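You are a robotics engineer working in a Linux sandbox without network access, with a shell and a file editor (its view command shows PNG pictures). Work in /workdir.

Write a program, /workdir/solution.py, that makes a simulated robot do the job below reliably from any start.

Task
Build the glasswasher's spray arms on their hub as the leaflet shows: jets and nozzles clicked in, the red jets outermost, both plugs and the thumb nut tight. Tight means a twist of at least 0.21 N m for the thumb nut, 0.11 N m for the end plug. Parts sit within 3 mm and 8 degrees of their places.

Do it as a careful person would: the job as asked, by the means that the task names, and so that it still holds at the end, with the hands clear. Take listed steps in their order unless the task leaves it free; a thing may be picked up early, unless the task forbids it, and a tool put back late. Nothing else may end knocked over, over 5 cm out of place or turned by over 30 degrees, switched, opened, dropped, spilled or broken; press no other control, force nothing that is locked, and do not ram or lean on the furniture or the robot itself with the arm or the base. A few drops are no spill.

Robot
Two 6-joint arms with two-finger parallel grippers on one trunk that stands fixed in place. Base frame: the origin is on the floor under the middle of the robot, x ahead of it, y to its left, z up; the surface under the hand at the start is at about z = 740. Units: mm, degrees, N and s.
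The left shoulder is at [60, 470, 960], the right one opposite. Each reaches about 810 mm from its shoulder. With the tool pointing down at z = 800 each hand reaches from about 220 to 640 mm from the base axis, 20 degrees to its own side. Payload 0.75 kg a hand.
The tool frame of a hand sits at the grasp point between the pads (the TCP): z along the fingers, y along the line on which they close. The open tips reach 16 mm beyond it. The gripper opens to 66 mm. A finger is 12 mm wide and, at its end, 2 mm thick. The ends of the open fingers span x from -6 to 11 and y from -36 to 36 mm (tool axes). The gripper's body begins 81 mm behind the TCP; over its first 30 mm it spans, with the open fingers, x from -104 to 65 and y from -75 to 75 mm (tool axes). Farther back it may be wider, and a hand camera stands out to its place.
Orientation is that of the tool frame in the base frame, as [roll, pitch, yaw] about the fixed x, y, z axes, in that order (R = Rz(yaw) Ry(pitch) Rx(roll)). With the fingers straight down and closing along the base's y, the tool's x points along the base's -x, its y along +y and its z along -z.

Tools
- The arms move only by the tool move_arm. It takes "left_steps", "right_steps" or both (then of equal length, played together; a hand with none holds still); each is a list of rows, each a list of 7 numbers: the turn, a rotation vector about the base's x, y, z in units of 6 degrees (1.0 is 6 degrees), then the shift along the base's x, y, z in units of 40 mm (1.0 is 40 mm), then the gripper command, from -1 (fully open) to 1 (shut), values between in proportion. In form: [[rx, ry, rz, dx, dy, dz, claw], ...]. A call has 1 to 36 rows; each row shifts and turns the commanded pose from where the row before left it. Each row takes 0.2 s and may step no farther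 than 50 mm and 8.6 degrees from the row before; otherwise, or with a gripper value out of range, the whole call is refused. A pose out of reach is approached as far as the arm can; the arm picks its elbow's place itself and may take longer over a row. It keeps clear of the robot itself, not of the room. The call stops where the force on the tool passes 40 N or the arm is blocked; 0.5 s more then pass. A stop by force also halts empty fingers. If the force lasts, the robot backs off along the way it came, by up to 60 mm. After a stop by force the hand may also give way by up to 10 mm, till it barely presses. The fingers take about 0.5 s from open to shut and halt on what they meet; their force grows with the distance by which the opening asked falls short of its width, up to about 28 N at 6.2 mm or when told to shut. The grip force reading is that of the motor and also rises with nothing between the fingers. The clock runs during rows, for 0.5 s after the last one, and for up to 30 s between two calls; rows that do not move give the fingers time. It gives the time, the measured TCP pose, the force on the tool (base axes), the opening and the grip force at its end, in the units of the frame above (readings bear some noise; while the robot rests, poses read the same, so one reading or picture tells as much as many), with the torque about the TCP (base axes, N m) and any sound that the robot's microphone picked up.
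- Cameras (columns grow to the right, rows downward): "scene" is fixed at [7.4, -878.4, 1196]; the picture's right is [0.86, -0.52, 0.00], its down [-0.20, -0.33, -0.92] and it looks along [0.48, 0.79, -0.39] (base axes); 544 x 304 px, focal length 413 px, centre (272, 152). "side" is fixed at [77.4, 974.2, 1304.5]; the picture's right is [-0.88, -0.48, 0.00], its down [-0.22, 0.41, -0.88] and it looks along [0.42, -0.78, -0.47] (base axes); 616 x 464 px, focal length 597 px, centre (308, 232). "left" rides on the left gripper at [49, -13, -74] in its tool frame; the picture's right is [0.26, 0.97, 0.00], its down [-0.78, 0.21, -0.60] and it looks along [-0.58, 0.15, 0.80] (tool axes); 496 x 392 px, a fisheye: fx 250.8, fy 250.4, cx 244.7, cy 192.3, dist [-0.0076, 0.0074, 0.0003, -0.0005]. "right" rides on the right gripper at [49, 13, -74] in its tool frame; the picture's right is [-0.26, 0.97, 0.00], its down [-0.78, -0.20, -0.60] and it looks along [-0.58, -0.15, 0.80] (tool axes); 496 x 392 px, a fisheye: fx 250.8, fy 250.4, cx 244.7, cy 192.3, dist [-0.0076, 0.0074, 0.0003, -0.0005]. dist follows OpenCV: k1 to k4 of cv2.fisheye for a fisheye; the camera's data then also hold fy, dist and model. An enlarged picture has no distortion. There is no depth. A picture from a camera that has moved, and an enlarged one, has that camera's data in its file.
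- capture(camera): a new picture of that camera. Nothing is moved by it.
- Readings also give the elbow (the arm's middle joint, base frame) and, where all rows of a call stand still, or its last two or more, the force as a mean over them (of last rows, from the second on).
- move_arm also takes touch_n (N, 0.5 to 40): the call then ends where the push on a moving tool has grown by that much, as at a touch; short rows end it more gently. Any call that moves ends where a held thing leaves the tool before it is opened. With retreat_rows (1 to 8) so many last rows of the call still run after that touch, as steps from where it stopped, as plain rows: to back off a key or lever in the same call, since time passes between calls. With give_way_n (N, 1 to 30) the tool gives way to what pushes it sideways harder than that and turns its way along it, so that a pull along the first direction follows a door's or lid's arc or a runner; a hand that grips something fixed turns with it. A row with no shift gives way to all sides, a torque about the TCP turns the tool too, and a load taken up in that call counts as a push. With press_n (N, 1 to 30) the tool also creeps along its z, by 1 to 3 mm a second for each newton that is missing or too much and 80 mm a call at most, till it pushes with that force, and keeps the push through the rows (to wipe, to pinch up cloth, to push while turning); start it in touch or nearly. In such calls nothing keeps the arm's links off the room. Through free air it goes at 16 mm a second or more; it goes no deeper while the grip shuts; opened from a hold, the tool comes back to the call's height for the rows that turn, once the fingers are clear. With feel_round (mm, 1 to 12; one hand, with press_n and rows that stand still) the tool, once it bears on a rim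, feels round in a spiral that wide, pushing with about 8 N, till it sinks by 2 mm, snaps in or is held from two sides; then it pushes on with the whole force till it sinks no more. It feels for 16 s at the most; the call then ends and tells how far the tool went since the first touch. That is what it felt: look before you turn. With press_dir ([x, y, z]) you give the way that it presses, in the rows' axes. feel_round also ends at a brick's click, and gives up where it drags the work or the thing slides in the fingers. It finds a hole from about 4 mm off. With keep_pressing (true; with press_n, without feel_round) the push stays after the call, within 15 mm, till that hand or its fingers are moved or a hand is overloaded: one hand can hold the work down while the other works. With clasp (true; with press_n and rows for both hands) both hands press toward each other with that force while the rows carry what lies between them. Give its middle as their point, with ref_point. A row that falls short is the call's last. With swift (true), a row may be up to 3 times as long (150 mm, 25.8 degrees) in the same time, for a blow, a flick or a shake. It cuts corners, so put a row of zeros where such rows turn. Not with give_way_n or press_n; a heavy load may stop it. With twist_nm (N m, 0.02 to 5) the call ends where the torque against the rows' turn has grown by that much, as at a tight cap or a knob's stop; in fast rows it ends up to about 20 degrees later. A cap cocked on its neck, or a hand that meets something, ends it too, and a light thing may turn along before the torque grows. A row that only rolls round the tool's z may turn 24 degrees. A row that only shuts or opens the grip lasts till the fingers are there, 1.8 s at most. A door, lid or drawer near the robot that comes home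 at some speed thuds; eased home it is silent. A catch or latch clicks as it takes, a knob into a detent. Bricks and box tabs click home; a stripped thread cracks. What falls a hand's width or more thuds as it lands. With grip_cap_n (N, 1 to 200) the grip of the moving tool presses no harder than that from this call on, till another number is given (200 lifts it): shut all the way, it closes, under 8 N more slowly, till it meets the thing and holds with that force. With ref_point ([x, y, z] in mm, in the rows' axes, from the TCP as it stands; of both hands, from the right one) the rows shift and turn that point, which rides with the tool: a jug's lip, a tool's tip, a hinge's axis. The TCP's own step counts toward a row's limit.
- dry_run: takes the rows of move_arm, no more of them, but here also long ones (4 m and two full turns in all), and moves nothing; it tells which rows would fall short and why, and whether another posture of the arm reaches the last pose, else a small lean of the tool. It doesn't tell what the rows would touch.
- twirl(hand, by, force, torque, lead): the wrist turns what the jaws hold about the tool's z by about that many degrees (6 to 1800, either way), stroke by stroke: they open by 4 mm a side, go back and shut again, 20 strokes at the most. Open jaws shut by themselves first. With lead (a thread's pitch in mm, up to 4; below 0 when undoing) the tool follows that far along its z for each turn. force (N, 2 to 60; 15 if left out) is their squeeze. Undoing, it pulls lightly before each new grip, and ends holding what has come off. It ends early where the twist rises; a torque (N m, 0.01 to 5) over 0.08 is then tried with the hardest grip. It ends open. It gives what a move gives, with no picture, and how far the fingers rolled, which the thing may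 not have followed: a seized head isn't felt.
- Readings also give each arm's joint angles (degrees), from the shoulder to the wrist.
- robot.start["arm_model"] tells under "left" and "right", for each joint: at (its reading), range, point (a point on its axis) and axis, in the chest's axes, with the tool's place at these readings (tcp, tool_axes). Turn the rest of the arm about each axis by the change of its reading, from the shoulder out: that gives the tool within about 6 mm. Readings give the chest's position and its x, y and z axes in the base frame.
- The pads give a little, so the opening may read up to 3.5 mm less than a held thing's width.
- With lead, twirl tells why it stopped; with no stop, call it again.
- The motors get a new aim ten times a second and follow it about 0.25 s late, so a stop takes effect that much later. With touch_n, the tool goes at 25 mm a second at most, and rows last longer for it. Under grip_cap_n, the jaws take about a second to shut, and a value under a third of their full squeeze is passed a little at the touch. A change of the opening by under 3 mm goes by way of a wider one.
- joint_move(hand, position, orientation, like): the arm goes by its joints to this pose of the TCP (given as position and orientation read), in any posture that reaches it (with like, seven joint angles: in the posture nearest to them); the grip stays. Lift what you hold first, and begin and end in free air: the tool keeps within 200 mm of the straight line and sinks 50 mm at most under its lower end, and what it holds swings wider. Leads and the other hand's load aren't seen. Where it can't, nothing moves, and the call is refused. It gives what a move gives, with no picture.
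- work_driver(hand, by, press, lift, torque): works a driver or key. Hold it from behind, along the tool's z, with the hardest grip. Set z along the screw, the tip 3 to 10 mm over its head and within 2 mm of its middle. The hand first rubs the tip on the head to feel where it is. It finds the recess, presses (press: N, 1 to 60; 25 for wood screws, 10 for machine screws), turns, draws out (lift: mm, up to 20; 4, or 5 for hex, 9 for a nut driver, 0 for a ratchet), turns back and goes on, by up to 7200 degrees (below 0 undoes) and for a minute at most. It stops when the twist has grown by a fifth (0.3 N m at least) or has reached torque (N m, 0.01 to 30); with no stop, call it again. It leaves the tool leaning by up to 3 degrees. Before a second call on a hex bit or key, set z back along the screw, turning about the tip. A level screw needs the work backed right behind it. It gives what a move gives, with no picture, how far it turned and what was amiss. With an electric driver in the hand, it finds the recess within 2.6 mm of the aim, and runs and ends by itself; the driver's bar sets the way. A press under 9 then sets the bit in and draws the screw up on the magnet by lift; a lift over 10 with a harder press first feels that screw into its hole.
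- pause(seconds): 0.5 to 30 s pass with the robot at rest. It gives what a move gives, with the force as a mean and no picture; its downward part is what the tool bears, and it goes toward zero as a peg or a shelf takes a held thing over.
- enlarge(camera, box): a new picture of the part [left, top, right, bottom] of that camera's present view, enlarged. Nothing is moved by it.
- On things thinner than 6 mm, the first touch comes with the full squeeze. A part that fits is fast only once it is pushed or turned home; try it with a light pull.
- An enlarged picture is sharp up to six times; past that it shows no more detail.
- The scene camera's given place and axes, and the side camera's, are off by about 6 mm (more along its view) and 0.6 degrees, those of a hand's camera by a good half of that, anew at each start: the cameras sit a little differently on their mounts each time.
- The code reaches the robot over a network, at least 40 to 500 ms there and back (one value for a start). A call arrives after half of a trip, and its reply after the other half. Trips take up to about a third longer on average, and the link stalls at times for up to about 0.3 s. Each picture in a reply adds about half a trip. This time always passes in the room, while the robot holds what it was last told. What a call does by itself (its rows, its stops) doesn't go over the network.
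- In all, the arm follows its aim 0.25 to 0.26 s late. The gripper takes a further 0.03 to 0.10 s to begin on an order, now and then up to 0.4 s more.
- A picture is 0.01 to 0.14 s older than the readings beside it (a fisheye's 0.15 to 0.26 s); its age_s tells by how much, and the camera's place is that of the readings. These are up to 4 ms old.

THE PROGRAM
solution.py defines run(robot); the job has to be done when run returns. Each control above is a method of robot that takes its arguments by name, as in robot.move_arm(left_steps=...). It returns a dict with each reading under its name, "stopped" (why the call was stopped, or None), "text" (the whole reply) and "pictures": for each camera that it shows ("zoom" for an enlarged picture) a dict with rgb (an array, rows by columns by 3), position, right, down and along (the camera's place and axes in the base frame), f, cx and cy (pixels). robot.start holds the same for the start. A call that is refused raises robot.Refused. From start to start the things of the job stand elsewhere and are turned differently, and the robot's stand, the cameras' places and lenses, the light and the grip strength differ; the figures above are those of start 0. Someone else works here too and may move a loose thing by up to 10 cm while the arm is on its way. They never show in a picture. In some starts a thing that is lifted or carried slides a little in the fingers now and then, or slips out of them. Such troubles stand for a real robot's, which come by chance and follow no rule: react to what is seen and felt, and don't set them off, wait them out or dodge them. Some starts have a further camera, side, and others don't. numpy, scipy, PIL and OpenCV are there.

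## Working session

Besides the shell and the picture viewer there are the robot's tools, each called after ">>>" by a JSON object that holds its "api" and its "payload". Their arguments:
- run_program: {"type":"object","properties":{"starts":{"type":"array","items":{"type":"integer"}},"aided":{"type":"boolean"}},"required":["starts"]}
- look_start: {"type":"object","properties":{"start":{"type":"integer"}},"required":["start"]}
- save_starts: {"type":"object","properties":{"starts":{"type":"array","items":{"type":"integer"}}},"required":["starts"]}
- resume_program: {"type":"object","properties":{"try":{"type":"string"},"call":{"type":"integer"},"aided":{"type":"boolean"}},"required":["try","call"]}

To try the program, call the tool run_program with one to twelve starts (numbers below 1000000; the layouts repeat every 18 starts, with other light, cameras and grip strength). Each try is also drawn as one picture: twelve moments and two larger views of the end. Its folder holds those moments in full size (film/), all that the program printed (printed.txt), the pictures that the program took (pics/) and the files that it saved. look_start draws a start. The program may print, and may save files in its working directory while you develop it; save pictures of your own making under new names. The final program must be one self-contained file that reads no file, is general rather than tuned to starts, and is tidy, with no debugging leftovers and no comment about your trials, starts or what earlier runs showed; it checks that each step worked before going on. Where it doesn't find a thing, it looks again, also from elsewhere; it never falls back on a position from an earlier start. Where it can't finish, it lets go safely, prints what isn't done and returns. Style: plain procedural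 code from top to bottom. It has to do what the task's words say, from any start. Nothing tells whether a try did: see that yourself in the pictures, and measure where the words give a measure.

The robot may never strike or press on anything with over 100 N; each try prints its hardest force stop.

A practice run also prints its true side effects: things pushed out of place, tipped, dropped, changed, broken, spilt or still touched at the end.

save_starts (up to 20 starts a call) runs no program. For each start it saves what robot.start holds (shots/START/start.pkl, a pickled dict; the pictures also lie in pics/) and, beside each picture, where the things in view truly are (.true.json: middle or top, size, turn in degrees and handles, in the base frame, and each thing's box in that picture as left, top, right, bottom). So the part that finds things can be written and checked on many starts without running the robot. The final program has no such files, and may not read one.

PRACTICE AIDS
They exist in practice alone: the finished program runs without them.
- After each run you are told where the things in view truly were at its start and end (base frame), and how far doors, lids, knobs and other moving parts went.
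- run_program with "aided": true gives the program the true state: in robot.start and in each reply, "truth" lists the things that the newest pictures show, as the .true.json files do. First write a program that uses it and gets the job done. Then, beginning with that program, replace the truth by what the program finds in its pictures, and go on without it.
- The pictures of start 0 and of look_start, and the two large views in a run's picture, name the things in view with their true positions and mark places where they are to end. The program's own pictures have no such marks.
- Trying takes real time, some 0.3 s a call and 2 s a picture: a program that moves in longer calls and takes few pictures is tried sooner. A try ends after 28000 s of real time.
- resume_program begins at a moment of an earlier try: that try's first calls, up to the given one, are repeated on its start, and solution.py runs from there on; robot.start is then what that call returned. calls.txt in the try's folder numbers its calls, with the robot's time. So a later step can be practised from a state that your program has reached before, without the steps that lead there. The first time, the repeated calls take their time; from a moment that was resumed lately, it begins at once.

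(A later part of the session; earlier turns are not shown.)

```bash
cd /workdir && cat dev/src/a_base.py dev/src/dbg.py dev/src/d_things.py
```

```text
"""Builds the glasswasher's spray arms on their hub, in the order of the leaflet."""
from types import SimpleNamespace as Record

import cv2
import numpy as np
from numpy.lib.stride_tricks import sliding_window_view
from scipy.fft import fft2, ifft2
from scipy.ndimage import gaussian_filter, gaussian_filter1d
from scipy.sparse import coo_matrix
from scipy.sparse.csgraph import dijkstra
from scipy.spatial import cKDTree
from scipy.spatial.transform import Rotation

HANDS = ("left", "right")
TABLE = 740.0
UP = np.array([0.0, 0.0, 1.0])
world = Record()


# ---------------------------------------------------------------- geometry

def turn(vector):
    """Rotation matrices of rotation vectors given in degrees."""
    vector = np.asarray(vector, float)
    return Rotation.from_rotvec(vector.reshape(-1, 3), degrees=True).as_matrix().reshape(vector.shape + (3,))


def turn_of(matrix):
    return Rotation.from_matrix(matrix).as_rotvec(degrees=True)


def about(axis, degrees):
    """Rotation matrices about the x (0), y (1) or z (2) axis."""
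    angle = np.radians(degrees)
    matrix = np.zeros(np.shape(angle) + (3, 3))
    i, j = (axis + 1) % 3, (axis + 2) % 3
    matrix[..., axis, axis] = 1
    matrix[..., i, i] = matrix[..., j, j] = np.cos(angle)
    matrix[..., j, i] = np.sin(angle)
    matrix[..., i, j] = -np.sin(angle)
    return matrix


def norm(vector):
    return np.sqrt((np.asarray(vector, float) ** 2).sum(-1))


def unit(vector):
    return vector / (norm(vector)[..., None] + 1e-12)


def apply(matrix, vector):
    return (matrix @ np.asarray(vector, float)[..., None])[..., 0]


def inverse(matrix):
    return np.swapaxes(matrix, -1, -2)


def wrap(degrees, period=360):
    return (degrees + period / 2) % period - period / 2


def bearing(vector):
    return np.degrees(np.arctan2(vector[..., 1], vector[..., 0]))


def angle_between(first, second):
    return np.degrees(np.arccos(np.clip((first * second).sum(-1), -1, 1)))


def tilt_of(direction):
    return angle_between(direction, UP)


def heading(degrees):
    return about(2, degrees)[..., 0]


def grid(*axes):
    """All combinations of the given values, one to a row."""
    return np.stack(np.meshgrid(*axes, indexing="ij"), -1).reshape(-1, len(axes)).astype(float)


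# ---------------------------------------------------------------- kinematics

UPPER_ARM, FOREARM, HAND_LENGTH = 305.94, 300.0, 200.0
FINGERTIP = np.array([2.9, 0.0, 16.4])
STIFFNESS = np.array([1.2, 2.5, 2.4, 1.0, 1.0, 0.35])  # N m for each degree
FINGERS_DOWN = np.diag([-1.0, 1.0, -1.0])
JOINT_LOW = np.array([-150, -60, 15, -165, 9, -168.0])
JOINT_HIGH = np.array([150, 81, 150, 165, 121, 168.0])
COMMAND_RANGE = (JOINT_LOW - 5, JOINT_HIGH + [5, -0.5, 5, 5, 4, 5])


def tool_axes(yaw, lean=0.0, roll=0.0):
    """The tool faces yaw, its fingers reach out that way by lean, and it is rolled sideways."""
    return about(2, yaw) @ about(0, roll) @ about(1, -np.asarray(lean)) @ FINGERS_DOWN


def elbow_and_wrist(hand, joints):
    swing, upper, fore = about(2, joints[..., 0]), joints[..., 1], joints[..., 1] + joints[..., 2]
    elbow = hand.shoulder + UPPER_ARM * (swing @ about(1, upper))[..., 2]
    return elbow, elbow + FOREARM * (swing @ about(1, fore))[..., 2]


def pose_of(hand, joints):
    axes = (about(2, joints[..., 0]) @ about(1, joints[..., 1] + joints[..., 2]) @ about(2, joints[..., 3])
            @ about(1, joints[..., 4]) @ about(2, joints[..., 5]))
    return elbow_and_wrist(hand, joints)[1] + HAND_LENGTH * axes[..., 2], axes


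def joints_of(hand, place, axes):
    wrist = place - HAND_LENGTH * axes[..., 2] - hand.shoulder
    cosine = (norm(wrist) ** 2 - UPPER_ARM ** 2 - FOREARM ** 2) / (2 * UPPER_ARM * FOREARM)
    bend = np.arccos(np.clip(cosine, -1, 1))
    lift = (np.arctan2(norm(wrist[..., :2]), wrist[..., 2])
            - np.arctan2(FOREARM * np.sin(bend), UPPER_ARM + FOREARM * np.cos(bend)))
    rest = inverse(about(2, bearing(wrist)) @ about(1, np.degrees(lift + bend))) @ axes
    return np.degrees(np.stack([np.radians(bearing(wrist)), lift, bend,
                                np.arctan2(rest[..., 1, 2], rest[..., 0, 2]),
                                np.radians(tilt_of(rest[..., 2])),
                                np.arctan2(rest[..., 2, 1], -rest[..., 2, 0])], -1))


def joint_margin(hand, joints):
    """Degrees by which true joint angles stay inside the arm's useful range."""
    read = joints - hand.offset
    return np.minimum(read - JOINT_LOW, JOINT_HIGH - read).min(-1)


# ---------------------------------------------------------------- robot calls

def call(name, **arguments):
    reply = getattr(world.robot, name)(**arguments)
    if "left_position" in reply:
        world.reading = reply
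    world.heard += " " + str(reply.get("heard", ""))
    debug_call(name, arguments, reply)  #DBG
    return reply


def note_setback(trouble, most):
    """Counts a trouble, and gives up the job once it has come up more than so many times."""
    world.setbacks.append(trouble)
    if world.setbacks.count(trouble) > most:
        raise RuntimeError(trouble)


def reading(hand, name):
    return world.reading[hand.name + "_" + name]


def read_pose(hand):
    angles = reading(hand, "orientation")
    return np.array(reading(hand, "position")), Rotation.from_euler("xyz", angles, degrees=True).as_matrix()


def true_joints(hand):
    return joints_of(hand, *read_pose(hand)) + hand.offset


def true_pose(hand):
    return pose_of(hand, true_joints(hand))


def camera_axes(picture):
    return Rotation.from_matrix(np.c_[picture["right"], picture["down"], picture["along"]]).as_matrix()


def set_up(robot):
    world.robot, world.reading, world.hands, world.heard = robot, robot.start, [], ""
    world.hub, world.loose, world.fitted, world.done = None, [], {}, set()
    world.missed, world.setbacks, world.last_held = [], [], {}
    for name in HANDS:
        shoulder = np.add(robot.start["arm_model"][name]["point"][1], robot.start["chest position"])
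        hand = Record(name=name, side=np.sign(shoulder[1]), shoulder=shoulder.round(), offset=np.zeros(6),
                      opening=66.0, span=0.0, held=None, bias=np.zeros(6), failures=[])
        place, axes = read_pose(hand)
        picture = robot.start["pictures"][name]
        hand.given_mount = (axes.T @ (picture["position"] - place), axes.T @ camera_axes(picture))
        hand.mount = hand.given_mount
        hand.lens = lens_of(picture)
        hand.command = joints_of(hand, place, axes)
        world.hands.append(hand)


# ---------------------------------------------------------------- motion

def sag_and_friction(joints):
    """How far each joint hangs below its aim, and how far it trails it, in degrees."""
    sag = np.zeros(joints.shape) + [0, 0.62, 0.57, 0, -0.18, 0]
    sag[..., 1] += 0.9 * np.sin(np.radians(joints[..., 1]))
    friction = np.zeros(joints.shape) + [0.25, 0, 0.5, 0.19, 0.15, 0.33]
    friction[..., 1] = 0.58 * sag[..., 1]
    return sag, friction


def rows_for(hand, commands):
    places, axes = pose_of(hand, np.vstack([hand.command, commands]))
    claw = np.full((len(commands), 1), np.clip(1 - hand.opening / 33, -1, 1))
    return np.hstack([turn_of(axes[1:] @ inverse(axes[:-1])) / 6, np.diff(places, axis=0) / 40, claw]).tolist()


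def play(moves, **options):
    """Sends (hand, commanded joints) pairs of equal length as rows; False if the move was stopped."""
    for first in range(0, len(moves[0][1]), 36):
        rows = {hand.name + "_steps": rows_for(hand, path[first:first + 36]) for hand, path in moves}
        reply = call("move_arm", **rows, **options)
        for hand, path in moves:
            hand.command = path[first:first + 36][-1]
            debug_lag(hand, reply, options)  #DBG
        if reply["stopped"]:
            for hand, _ in moves:
                anchor(hand)
            return False
    return True


def path_lengths(hand, path):
    """Distance along a joint path, in which a degree of turn counts as 5.5 mm."""
    places, axes = pose_of(hand, path)
    steps = np.maximum(norm(np.diff(places, axis=0)), 5.5 * norm(turn_of(axes[1:] @ inverse(axes[:-1]))))
    return np.r_[0, np.cumsum(steps + 1e-6)]


def along(path, lengths, at):
    return np.stack([np.interp(at, lengths, column) for column in path.T], -1)


def give_under(hand, joints, force):
    """By how many degrees the aim has to lie beyond each soft joint for the fingertips to exert a force."""
    places, axes = pose_of(hand, joints + 0.01 * np.vstack([np.zeros(6), np.eye(6)]))
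    tips = places + axes @ FINGERTIP
    return (tips[1:] - tips[0]) @ force / np.radians(10) / STIFFNESS


def paced(hand, waypoints, speed, force):
    """Commands, one to a row, that lead through true joint angles with an easy start and end."""
    path = np.vstack([true_joints(hand), waypoints]) - hand.offset
    path = along(path, np.arange(len(path)), np.linspace(0, len(path) - 1, 6 * len(path)))
    lengths = path_lengths(hand, path)
    for count in range(1, 400):
        steps = np.minimum(speed, np.minimum(np.arange(1, count + 1) * 10.0, np.arange(count, 0, -1) * 7.0 - 3))
        if steps.sum() >= lengths[-1]:
            break
    path = along(path, lengths, np.r_[0, np.cumsum(steps)] / steps.sum() * lengths[-1])
    sag, friction = sag_and_friction(path[1:])
    sag += hand.bias - give_under(hand, path[len(path) // 2], force)
    commands, lead = path[1:] - sag, np.clip((hand.command - path[0] + sag[0]) / friction[0], -1, 1)
    for row, change in enumerate(np.diff(path, axis=0)):
        lead = np.clip(lead + change / 0.12, -1, 1)
        commands[row] += lead * friction[row]
    return commands


def within_rows(hand, commands):
    """Keeps the commands inside the joints' range and splits any step that is longer than a row may be."""
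    path = np.vstack([hand.command, np.clip(commands, *COMMAND_RANGE)])
    while True:
        pieces = np.ceil(np.diff(path_lengths(hand, path)) / 45).astype(int)
        if pieces.max() == 1:
            return path[1:]
        path = np.vstack([path[:1]] + [np.linspace(a, b, n + 1)[1:] for a, b, n in zip(path[:-1], path[1:], pieces)])


def follow(moves, speed=40.0, rest=0, force=np.zeros(3), **options):
    """Leads each hand through its true joint angles at so many mm a row, then rests so many rows."""
    paths = [within_rows(hand, paced(hand, waypoints, speed, force)) for hand, waypoints in moves]
    count = max(map(len, paths)) + rest
    return play([(hand, path[np.minimum(np.arange(count), len(path) - 1)]) for (hand, _), path in zip(moves, paths)],
                **options)


def anchor(hand):
    """Makes the commanded pose known again, by setting it where the hand rests or, if that is refused, a little higher."""
    read = joints_of(hand, *read_pose(hand))
    for lift in (0, 1, 3, 8):
        hand.command = np.clip(read - sag_and_friction(read)[0], *COMMAND_RANGE) + lift * np.array([0, -1.5, 1.5, 0, 0, 0])
        place, axes = pose_of(hand, hand.command)
        try:
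            call("joint_move", hand=hand.name, position=place.tolist(), like=list(reading(hand, "joint angles")),
                 orientation=Rotation.from_matrix(axes).as_euler("xyz", degrees=True).tolist())
            return
        except world.robot.Refused:
            log("ANCHOR REFUSED", traceback.format_exc()[-100:])  #DBG
            hand.command = read


# ---------------------------------------------------------------- cameras

def lens_of(picture):
    height, width = picture["rgb"].shape[:2]
    fisheye = picture.get("model") == "fisheye"
    return Record(focal=np.array([picture["f"], picture.get("fy", picture["f"])]), size=np.array([width, height]),
                  middle=np.array([picture["cx"], picture["cy"]]), dist=picture["dist"] if fisheye else None)


def distortion(lens, angle):
    return 1 + sum(k * angle ** (2 * i + 2) for i, k in enumerate(lens.dist))


def to_pixels(lens, points):
    """Pixels of points given in the camera's axes."""
    if lens.dist is None:
        return lens.middle + lens.focal * points[..., :2] / np.maximum(points[..., 2:], 1e-3)
    radius = norm(points[..., :2]) + 1e-9
    angle = np.arctan2(radius, points[..., 2])
    return lens.middle + lens.focal * points[..., :2] * (angle * distortion(lens, angle) / radius)[..., None]


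def to_rays(lens, pixels):
    flat = (pixels - lens.middle) / lens.focal
    if lens.dist is None:
        return unit(np.concatenate([flat, np.ones(flat.shape[:-1] + (1,))], -1))
    angle = radius = norm(flat)[..., None] + 1e-9
    for _ in range(3):
        angle = radius / distortion(lens, angle)
    return np.concatenate([np.sin(angle) * flat / radius, np.cos(angle)], -1)


def camera_pose(hand, place, axes):
    return place + apply(axes, hand.mount[0]), axes @ hand.mount[1]


def locate_view(view):
    view.tool = pose_of(view.hand, view.joints + view.hand.offset)
    view.place, view.axes = camera_pose(view.hand, *view.tool)


def project(view, points):
    return to_pixels(view.lens, (points - view.place) @ view.axes)


def rays(view, pixels):
    return to_rays(view.lens, np.asarray(pixels, float)) @ view.axes.T


def take_view(hand, box=None):
    """A picture of the hand's camera, enlarged if a box is given, with the camera's true pose."""
    if box is None:
        reply = call("capture", camera=hand.name)
    else:
        reply = call("enlarge", camera=hand.name, box=[float(value) for value in box])
    picture = next(iter(reply["pictures"].values()))
    axes = camera_axes(picture) @ hand.given_mount[1].T
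    view = Record(hand=hand, rgb=picture["rgb"], lens=lens_of(picture), opening=reading(hand, "opening"),
                  joints=joints_of(hand, picture["position"] - axes @ hand.given_mount[0], axes))
    locate_view(view)
    debug_view(view, reply)  #DBG
    return view


# ---------------------------------------------------------------- the gripper

FINGER = [(16.4, -2.1, 7.9, 0.1, 1.7), (-24, -16.5, 16, 4, 19.5), (-45, -24, 27, 6, 26), (-81, -30, 28, 0, 30)]


def finger_sections(opening, margin=0.0):
    """Corners of both fingers' cross-sections in the tool's axes, by finger and section."""
    return np.array([[[(x, side * (opening / 2 + y), z + margin) for x in (back - margin, front + margin)
                       for y in (inner - margin, outer + margin)] for z, back, front, inner, outer in FINGER]
                     for side in (-1, 1)])


def clear_of_fingers(view, margin):
    """A mask of the picture without the lens's dark rim, the gripper and so many mm round the fingers."""
    width, height = view.lens.size
    lines = to_rays(view.lens, grid(np.arange(1, height, 4), np.arange(1, width, 4))[:, ::-1])
    clear = (lines[:, 2] > 0.52) & (lines @ view.hand.mount[1][2] > 0.34)
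    mask = cv2.resize(np.uint8(255) * clear.reshape(-1, (width + 2) // 4), (width, height), interpolation=cv2.INTER_NEAREST)
    mask[:3], mask[-3:], mask[:, :3], mask[:, -3:] = 0, 0, 0, 0
    for finger in finger_sections(view.opening, margin):
        for corners in np.hstack([finger[:-1], finger[1:]]):
            points = corners[:, None] + np.linspace(0, 1, 9)[:, None, None, None] * (corners - corners[:, None])
            local = (points.reshape(-1, 3) - view.hand.mount[0]) @ view.hand.mount[1]
            pixels = np.clip(to_pixels(view.lens, local[local[:, 2] > 1]), -2e4, 2e4)
            cv2.fillConvexPoly(mask, cv2.convexHull(pixels.round().astype(np.int32)), 0)
    return mask
import pickle, time, traceback, os
np.set_printoptions(precision=1, suppress=True, linewidth=200)
DBG = Record(views=[], file=None, truth={}, on=True, t0=time.time())
def log(*a):
    if not DBG.on: return
    if DBG.file is None: DBG.file = open('log.txt', 'w')
    a = [round(float(x), 2) if isinstance(x, (float, np.floating)) else x for x in a]
    print('%6.1f' % world.reading.get('time', 0), *a, file=DBG.file, flush=True)
def plain(x):
    return x
def debug_view(view, reply):
    view.number = len(DBG.views)
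    d = {k: v for k, v in vars(view).items() if k not in ('hand', 'rgb')}
    d.update(hand=view.hand.name, truth=reply.get('truth'), time=world.reading['time'], held=getattr(view.hand.held, 'kind', None))
    DBG.views.append(d); os.makedirs('views',exist_ok=True); cv2.imwrite(f'views/{view.number}.png',view.rgb)
def debug_save():
    hands = [{k: v for k, v in vars(h).items() if k in ('name', 'side', 'shoulder', 'offset', 'given_mount', 'mount', 'lens')} for h in world.hands]
    pickle.dump(dict(views=DBG.views, hands=hands, extra=getattr(DBG, 'extra', None)), open('log.pkl', 'wb'))
def guarded(fn, robot):
    try: fn(robot)
    except Exception:
        log(traceback.format_exc()); print(traceback.format_exc()[-400:])
    finally:
        log('cpu', time.process_time(), 'MB', __import__('resource').getrusage(0).ru_maxrss//1024, 'wall', time.time() - DBG.t0); debug_save()


TRUE_NAME={'hub':'spray arm hub','blue jet':'wash jet','red jet':'drive jet','nozzle':'rinse nozzle'}
def gauge(things,T):
    "rigid 2D map from truth to my frame, and the residuals"
    A=[];B=[];N=[]
    for t in T:
        c=[p for p in things if TRUE_NAME.get(p.kind,p.kind)==t['name']]
        if not c: N.append(t['name']+' MISSING'); continue
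        mid=lambda p:p.place+p.shape.height/2*p.axes[:,2]
        p=min(c,key=lambda p:norm(mid(p)-t['centre']))
        if norm(mid(p)-t['centre'])>30: N.append(t['name']+' WRONG'); continue
        A.append(t['centre']);B.append(mid(p))
    A=np.array(A,float);B=np.array(B); a=A.mean(0);b=B.mean(0); z=((B-b)[:,0]+1j*(B-b)[:,1])@((A-a)[:,0]-1j*(A-a)[:,1]); R=about(2,np.degrees(np.angle(z)))
    return R,b-R@a,B-b-(A-a)@R.T,N
def start_no(): return int(os.getcwd().split('_start')[-1].split('/')[0].split('_')[0])
def cached_survey(s):
    set_calibration(np.load(f'/workdir/runs/sv{s}/cal.npy'),[])
    L=pickle.load(open(f'/workdir/runs/sv{s}/things.pkl','rb')); T=[new_thing(*a) for a in L]
    world.trays,world.room,world.table,world.hub,world.loose=T[:3],T[3:6],T[6],T[7],T[8:]; world.leaflet=T[5]; world.fitted={}
    for h,g in zip(world.hands,np.load(f'/workdir/runs/sv{s}/grey.npy')): h.grey=g
DBG.calls=0
def debug_fit(f,views,others):
    for v in views:
        if getattr(v,'number',None) is not None and v.number<len(DBG.views): DBG.views[v.number].setdefault('drawn',[]).append(np.vstack([visible_edges(t,v,f+list(others))[1] for t in f]).astype(np.float32))
def debug_call(name,args,reply):
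    DBG.calls+=1
    if reply.get('time',0)>2900: raise TimeoutError('time cap')
    if reply.get('truth'): DBG.truth=reply['truth']
    odd={k:v for k,v in reply.items() if not k.startswith(('left','right','chest')) and 'times;' not in k and 'so far' not in k and k not in('stopped','text','time','pictures','truth')}
    if reply['stopped'] or odd: log('      ',name,reply['stopped'] or '',odd or '')
def checkpoint(tag):
    log('CHECKPOINT',tag,'call',DBG.calls)
    d={k:v for k,v in vars(world).items() if k not in('robot',)}; d['reading']={k:v for k,v in world.reading.items() if k!='pictures'}
    pickle.dump((d,DBG.calls),open(f'cp_{tag}.pkl','wb'))
def restore(robot):
    "dev/resume.txt names a checkpoint"
    if robot.start['time']<.01: return False
    d,DBG.calls=pickle.load(open('/workdir/runs/'+open('/workdir/dev/resume.txt').read().strip(),'rb')); vars(world).update(d); world.robot=robot
    for t in world.loose+list(world.fitted.values())+[world.hub]: t.shape=SHAPES[t.kind]; t.proud=getattr(t,"proud",0.); t.turned=getattr(t,"turned",0.); t.looks=getattr(t,"looks",0)
    world.done=d.get('done',set(range(world.next))); world.missed=d.get('missed',[]); world.setbacks=d.get('setbacks',[]); world.last_held=d.get('last_held',{})
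    for h in world.hands: h.bias=getattr(h,'bias',np.zeros(6)); h.span=getattr(h,'span',0.); h.failures=getattr(h,'failures',[])
    return True
DBG.extra=[]
def debug_lag(hand,reply,options):
    if not options and not reply['stopped']: DBG.extra.append(dict(hand=hand.name,cmd=hand.command.copy(),q=joints_of(hand,*read_pose(hand)),F=reading(hand,'force'),M=reading(hand,'moment'),t=reply['time'],held=getattr(hand.held,'kind',None),bias=hand.bias.copy()))
# ---------------------------------------------------------------- the things of the job

def block(length, width, corner, low, high, wall=np.inf):
    """A rounded box for keeping clear of; with a wall it is hollow."""
    return length / 2, width / 2, corner, low, high, wall


def drum(radius, low, high, wall=np.inf):
    return block(2 * radius, 2 * radius, radius, low, high, wall)


def shape_of(solids, blocks, **more):
    blocks = np.array(blocks, float)
    height, spread = blocks[:, 4].max(), (norm(blocks[:, :2] - blocks[:, 2:3]) + blocks[:, 2]).max()
    return Record(**{"solids": solids, "blocks": blocks, "height": height, "middle": height / 2, "spread": spread,
                     "reach": np.hypot(spread, height) + 1, "round": solids[0].round, "small": spread < 30, "hue": None,
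                     "stem": 0.0, "profile": (), **more})


def stemmed(profile, hue, marks=(), smooth=()):
    """A jet, nozzle or plug: a head that the fingers hold, on a stem."""
    (radius, stem), (_, shoulder), height = profile[4], profile[5], profile[-1][1]
    return shape_of([lathe(profile, marks, 1.5, smooth)], [drum(profile[3][0], 0, stem), drum(radius, stem, height)],
                    profile=profile, hue=hue, stem=stem, width=2 * radius, band=(stem, shoulder))


def bush(profile, hue):
    radius, height = np.max(profile, 0)
    return shape_of([lathe(profile, step=2)], [drum(radius, 0, height)], profile=profile, hue=hue, width=2 * radius,
                    band=(0, height))


def spray_arm(length, width, end, height, slot, holes):
    corners = np.vstack([circle(width / 2), circle(end, length / 2 - end), circle(end, end - length / 2)])
    outline = cv2.convexHull(corners.astype(np.float32))[:, 0].astype(float)
    holes = [rectangle(*slot)] + [circle(radius, side * x) for x, radius in holes for side in (-1, 1)]
    return shape_of([prism(outline, 0, height, holes)], [block(length, width / 2 + end, end, 0, height),
                                                         block(length / 3, width, 5, 0, height)],
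                    width=width, band=(0, height))


def spindle(radius, flat):
    return np.clip(circle(radius, count=64), [-radius, -flat], [radius, flat])


def space(length, width, low, high):
    """A box that is only kept clear of."""
    return shape_of([prism(rectangle(9, 9), low, high)], [block(length, width, 0, low, high)])


def tray(length, width, floor, rim):
    return shape_of([prism(rectangle(length - 4, width - 4, 12), rim - 3, rim - 2, step=8, foot=False)],
                    [block(length, width, 12, 0, floor), block(length, width, 12, 0, rim, 5)])


JET = [(0, 0), (3.5, 0), (5, 3), (5, 8.5), (9, 8.5), (9, 19.6), (6, 22.8), (0, 22.8)]
NOZZLE = [(0, 0), (2.6, 0), (4, 2.8), (4, 7.9), (7, 7.9), (7, 18), (4, 21.1), (0, 21.1)]
PLUG = [(0, 0), (5.3, 0), (7.75, 2.5), (7.75, 10.1), (12.55, 10.1), (12.5, 29.9), (11.15, 32.4), (0, 32.4)]
SCREEN = [(18.6, 0), (58.4, 0), (58.4, 8.3), (55.25, 8.3), (55.25, 0.5), (23.6, 0.5), (23.6, 26), (18.6, 26)]
SHAPES = {
    "hub": shape_of([prism(rectangle(200, 140, 2), 0, 10), lathe([(0, 10), (18, 10), (18, 48), (15, 54), (0, 54)], step=2),
                     prism(spindle(10, 7.2), 54, 127, step=1.5), prism(spindle(8, 5.2), 127, 130, step=1.5, foot=False),
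                     lathe([(0, 130), (4, 130), (4, 151), (3, 152), (0, 152)], step=1.5)],
                    [block(200, 140, 2, 0, 10), drum(18, 10, 54), drum(10, 54, 130), drum(4, 130, 152)], middle=10),
    "table": shape_of([prism(rectangle(600, 1200), -1, 0, step=10, foot=False)], [block(600, 1200, 0, -40, 0)]),
    "ground": space(3000, 3000, -200, 0),
    "crossbar": space(260, 1260, 0, 110),
    "leaflet": space(330, 460, -100, 0),
    "round the plate": space(224, 164, 0, 1),
    "under the wash arm": space(400, 96, 0, 1),
    "under the rinse arm": space(76, 310, 0, 1),
    "boss": shape_of([lathe([(0, 10), (18, 10), (18, 48), (0, 48)])], [drum(18, 10, 54)], width=36, band=(16, 30)),
    "spot": shape_of([lathe([(0, 0), (4, 0), (4, 1), (0, 1)])], [drum(4, 0, 1)], width=0, band=(0, 1)),
    "mat tray": tray(384, 240, 8, 13),
    "steel tray": tray(326, 232, 4, 11),
    "rack": shape_of([prism(rectangle(140, 190, 5), 0, 10, step=6, foot=False)], [block(140, 190, 5, 0, 10)]),
    "scrap screen": shape_of([lathe(SCREEN, step=3), veil(rectangle(35, 7) + [38, -3.6])],
                             [drum(58.5, 0, 2), drum(58.5, 0, 8.3, 4), drum(23.6, 0, 26)], profile=SCREEN,
                             width=47.2, band=(6, 26)),
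    "bearing ring": bush([(10.5, 0), (20, 0), (20, 12), (11.5, 12), (10.5, 11)], None),
    "spacer sleeve": bush([(10.35, 0), (15, 0), (15, 26), (11.35, 26), (10.35, 25.2)], 143),
    "thrust washer": bush([(4.5, 0), (15, 0), (15, 8), (5.5, 8), (4.5, 7)], 25),
    "thumb nut": bush([(0, 0), (16, 0), (16, 16.7), (16, 18.7), (0, 20)], 42),
    "wash arm": spray_arm(360, 46, 17.5, 22, (20.8, 14.8), [(48, 5.8), (80, 5.8), (112, 5.8), (162, 8.4)]),
    "rinse arm": spray_arm(280, 36, 11, 16, (14.8, 20.8), [(60, 4.6), (115, 4.6)]),
    "end plug": stemmed(PLUG, "black", smooth=[5]),
    "blue jet": stemmed(JET, 221, [(3.15, 22.9)]),
    "red jet": stemmed(JET, 2, [(3.15, 22.9)]),
    "nozzle": stemmed(NOZZLE, 47, [(2.45, 21.2)]),
}
FLOORS = {"mat tray": 8, "steel tray": 4, "rack": 14, "hub": 11}

# The leaflet's steps: the part, the step whose part carries it (None: the hub), and its place and turn on that.
WASH_ARM, RINSE_ARM = 2, 12
ARM_PLAY = 4.5  # degrees by which an arm turns on the spindle
STEPS = ([("scrap screen", None, (0, 0, 12), 0), ("bearing ring", None, (0, 0, 54), 0), ("wash arm", None, (0, 0, 66), 0)]
         + [("end plug", WASH_ARM, (x, 0, 11.9), 0) for x in (-162, 162)]
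         + [("red jet", WASH_ARM, (x, 0, 13.5), 0) for x in (-112, 112)]
         + [("blue jet", WASH_ARM, (x, 0, 13.5), 0) for x in (-48, 48, -80, 80)]
         + [("spacer sleeve", None, (0, 0, 88), 0), ("rinse arm", None, (0, 0, 114), 90)]
         + [("nozzle", RINSE_ARM, (x, 0, 8.1), 0) for x in (-60, 60, -115, 115)]
         + [("thrust washer", None, (0, 0, 130), 0), ("thumb nut", None, (0, 0, 138), 0)])


def new_thing(kind, place, axes=np.eye(3)):
    return Record(kind=kind, shape=SHAPES[kind], place=np.array(place, float), axes=axes, proud=0.0, turned=0.0,
                  looks=0)


def posed(thing, place, axes):
    return Record(**{**vars(thing), "place": place, "axes": axes})


def move_to(thing, pose):
    thing.place, thing.axes = pose.place, pose.axes


def carrier_of(step):
    """What the step's part goes on: as it was seen if it is fitted, else where it is going to be."""
    under = STEPS[step][1]
    return world.hub if under is None else world.fitted.get(under) or seat_of(under)


def seat_of(step):
    (kind, _, place, yaw), carrier = STEPS[step], carrier_of(step)
    return new_thing(kind, carrier.place + carrier.axes @ place, carrier.axes @ about(2, yaw))


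def loose_for(step):
    return [part for part in world.loose if part.kind == STEPS[step][0]]


def middle_of(thing):
    return thing.place + thing.shape.middle * thing.axes[..., 2]


def lowest_point(part, axes):
    """The height of a small part's lowest point over its middle, when it has these axes."""
    radii, heights = np.transpose(part.shape.profile)
    return ((heights - part.shape.middle) * axes[2, 2] - radii * norm(axes[:2, 2])).min()


def box_distance(a, b):
    return np.hypot(np.maximum(a, 0), np.maximum(b, 0)) + np.minimum(np.maximum(a, b), 0)


def side_distance(box, local):
    """How far points in a thing's axes lie outside the plan of one of its blocks."""
    length, width, corner, _, _, wall = box
    flat = box_distance(np.abs(local[..., 0]) - length + corner, np.abs(local[..., 1]) - width + corner) - corner
    return np.maximum(flat, -wall - flat)


def distance_to(thing, points):
    """How far the points lie outside the thing's blocks; negative inside."""
    local = (points - thing.place) @ thing.axes
    return np.min([box_distance(side_distance(box, local), np.maximum(box[3] - local[..., 2], local[..., 2] - box[4]))
                   for box in thing.shape.blocks], 0)


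def plan_distance(thing, points):
    """How far the points lie beside the thing, seen from above."""
    flat = (points[..., :2] - middle_of(thing)[:2]) @ about(2, bearing(thing.axes[:, 0]))[:2, :2]
    if thing.axes[2, 2] < 0.99 and thing.shape.round:
        return norm(flat) - max(thing.shape.spread, thing.shape.middle) - 2
    return np.min([side_distance(box, flat) for box in thing.shape.blocks], 0)


def floor_height(points, floors):
    """The height of the table, or of the tray, rack or hub's plate on it, at the points."""
    heights = np.full(points.shape[:-1], TABLE)
    for thing in floors:
        heights[plan_distance(thing, points) < 0] = TABLE + FLOORS[thing.kind]
    return heights


def is_on_spindle(part):
    return norm((part.place - world.hub.place)[:2]) < 12


def headroom(part):
    """How far a part has to rise to come free: off the spindle, or else off the table or out of its hole."""
    return max(15, is_on_spindle(part) * (world.hub.place[2] + 166 - part.place[2]))


def is_aloft(part):
    """Whether a part is up on the work and not on the table."""
    return middle_of(part)[2] > TABLE + 45
```

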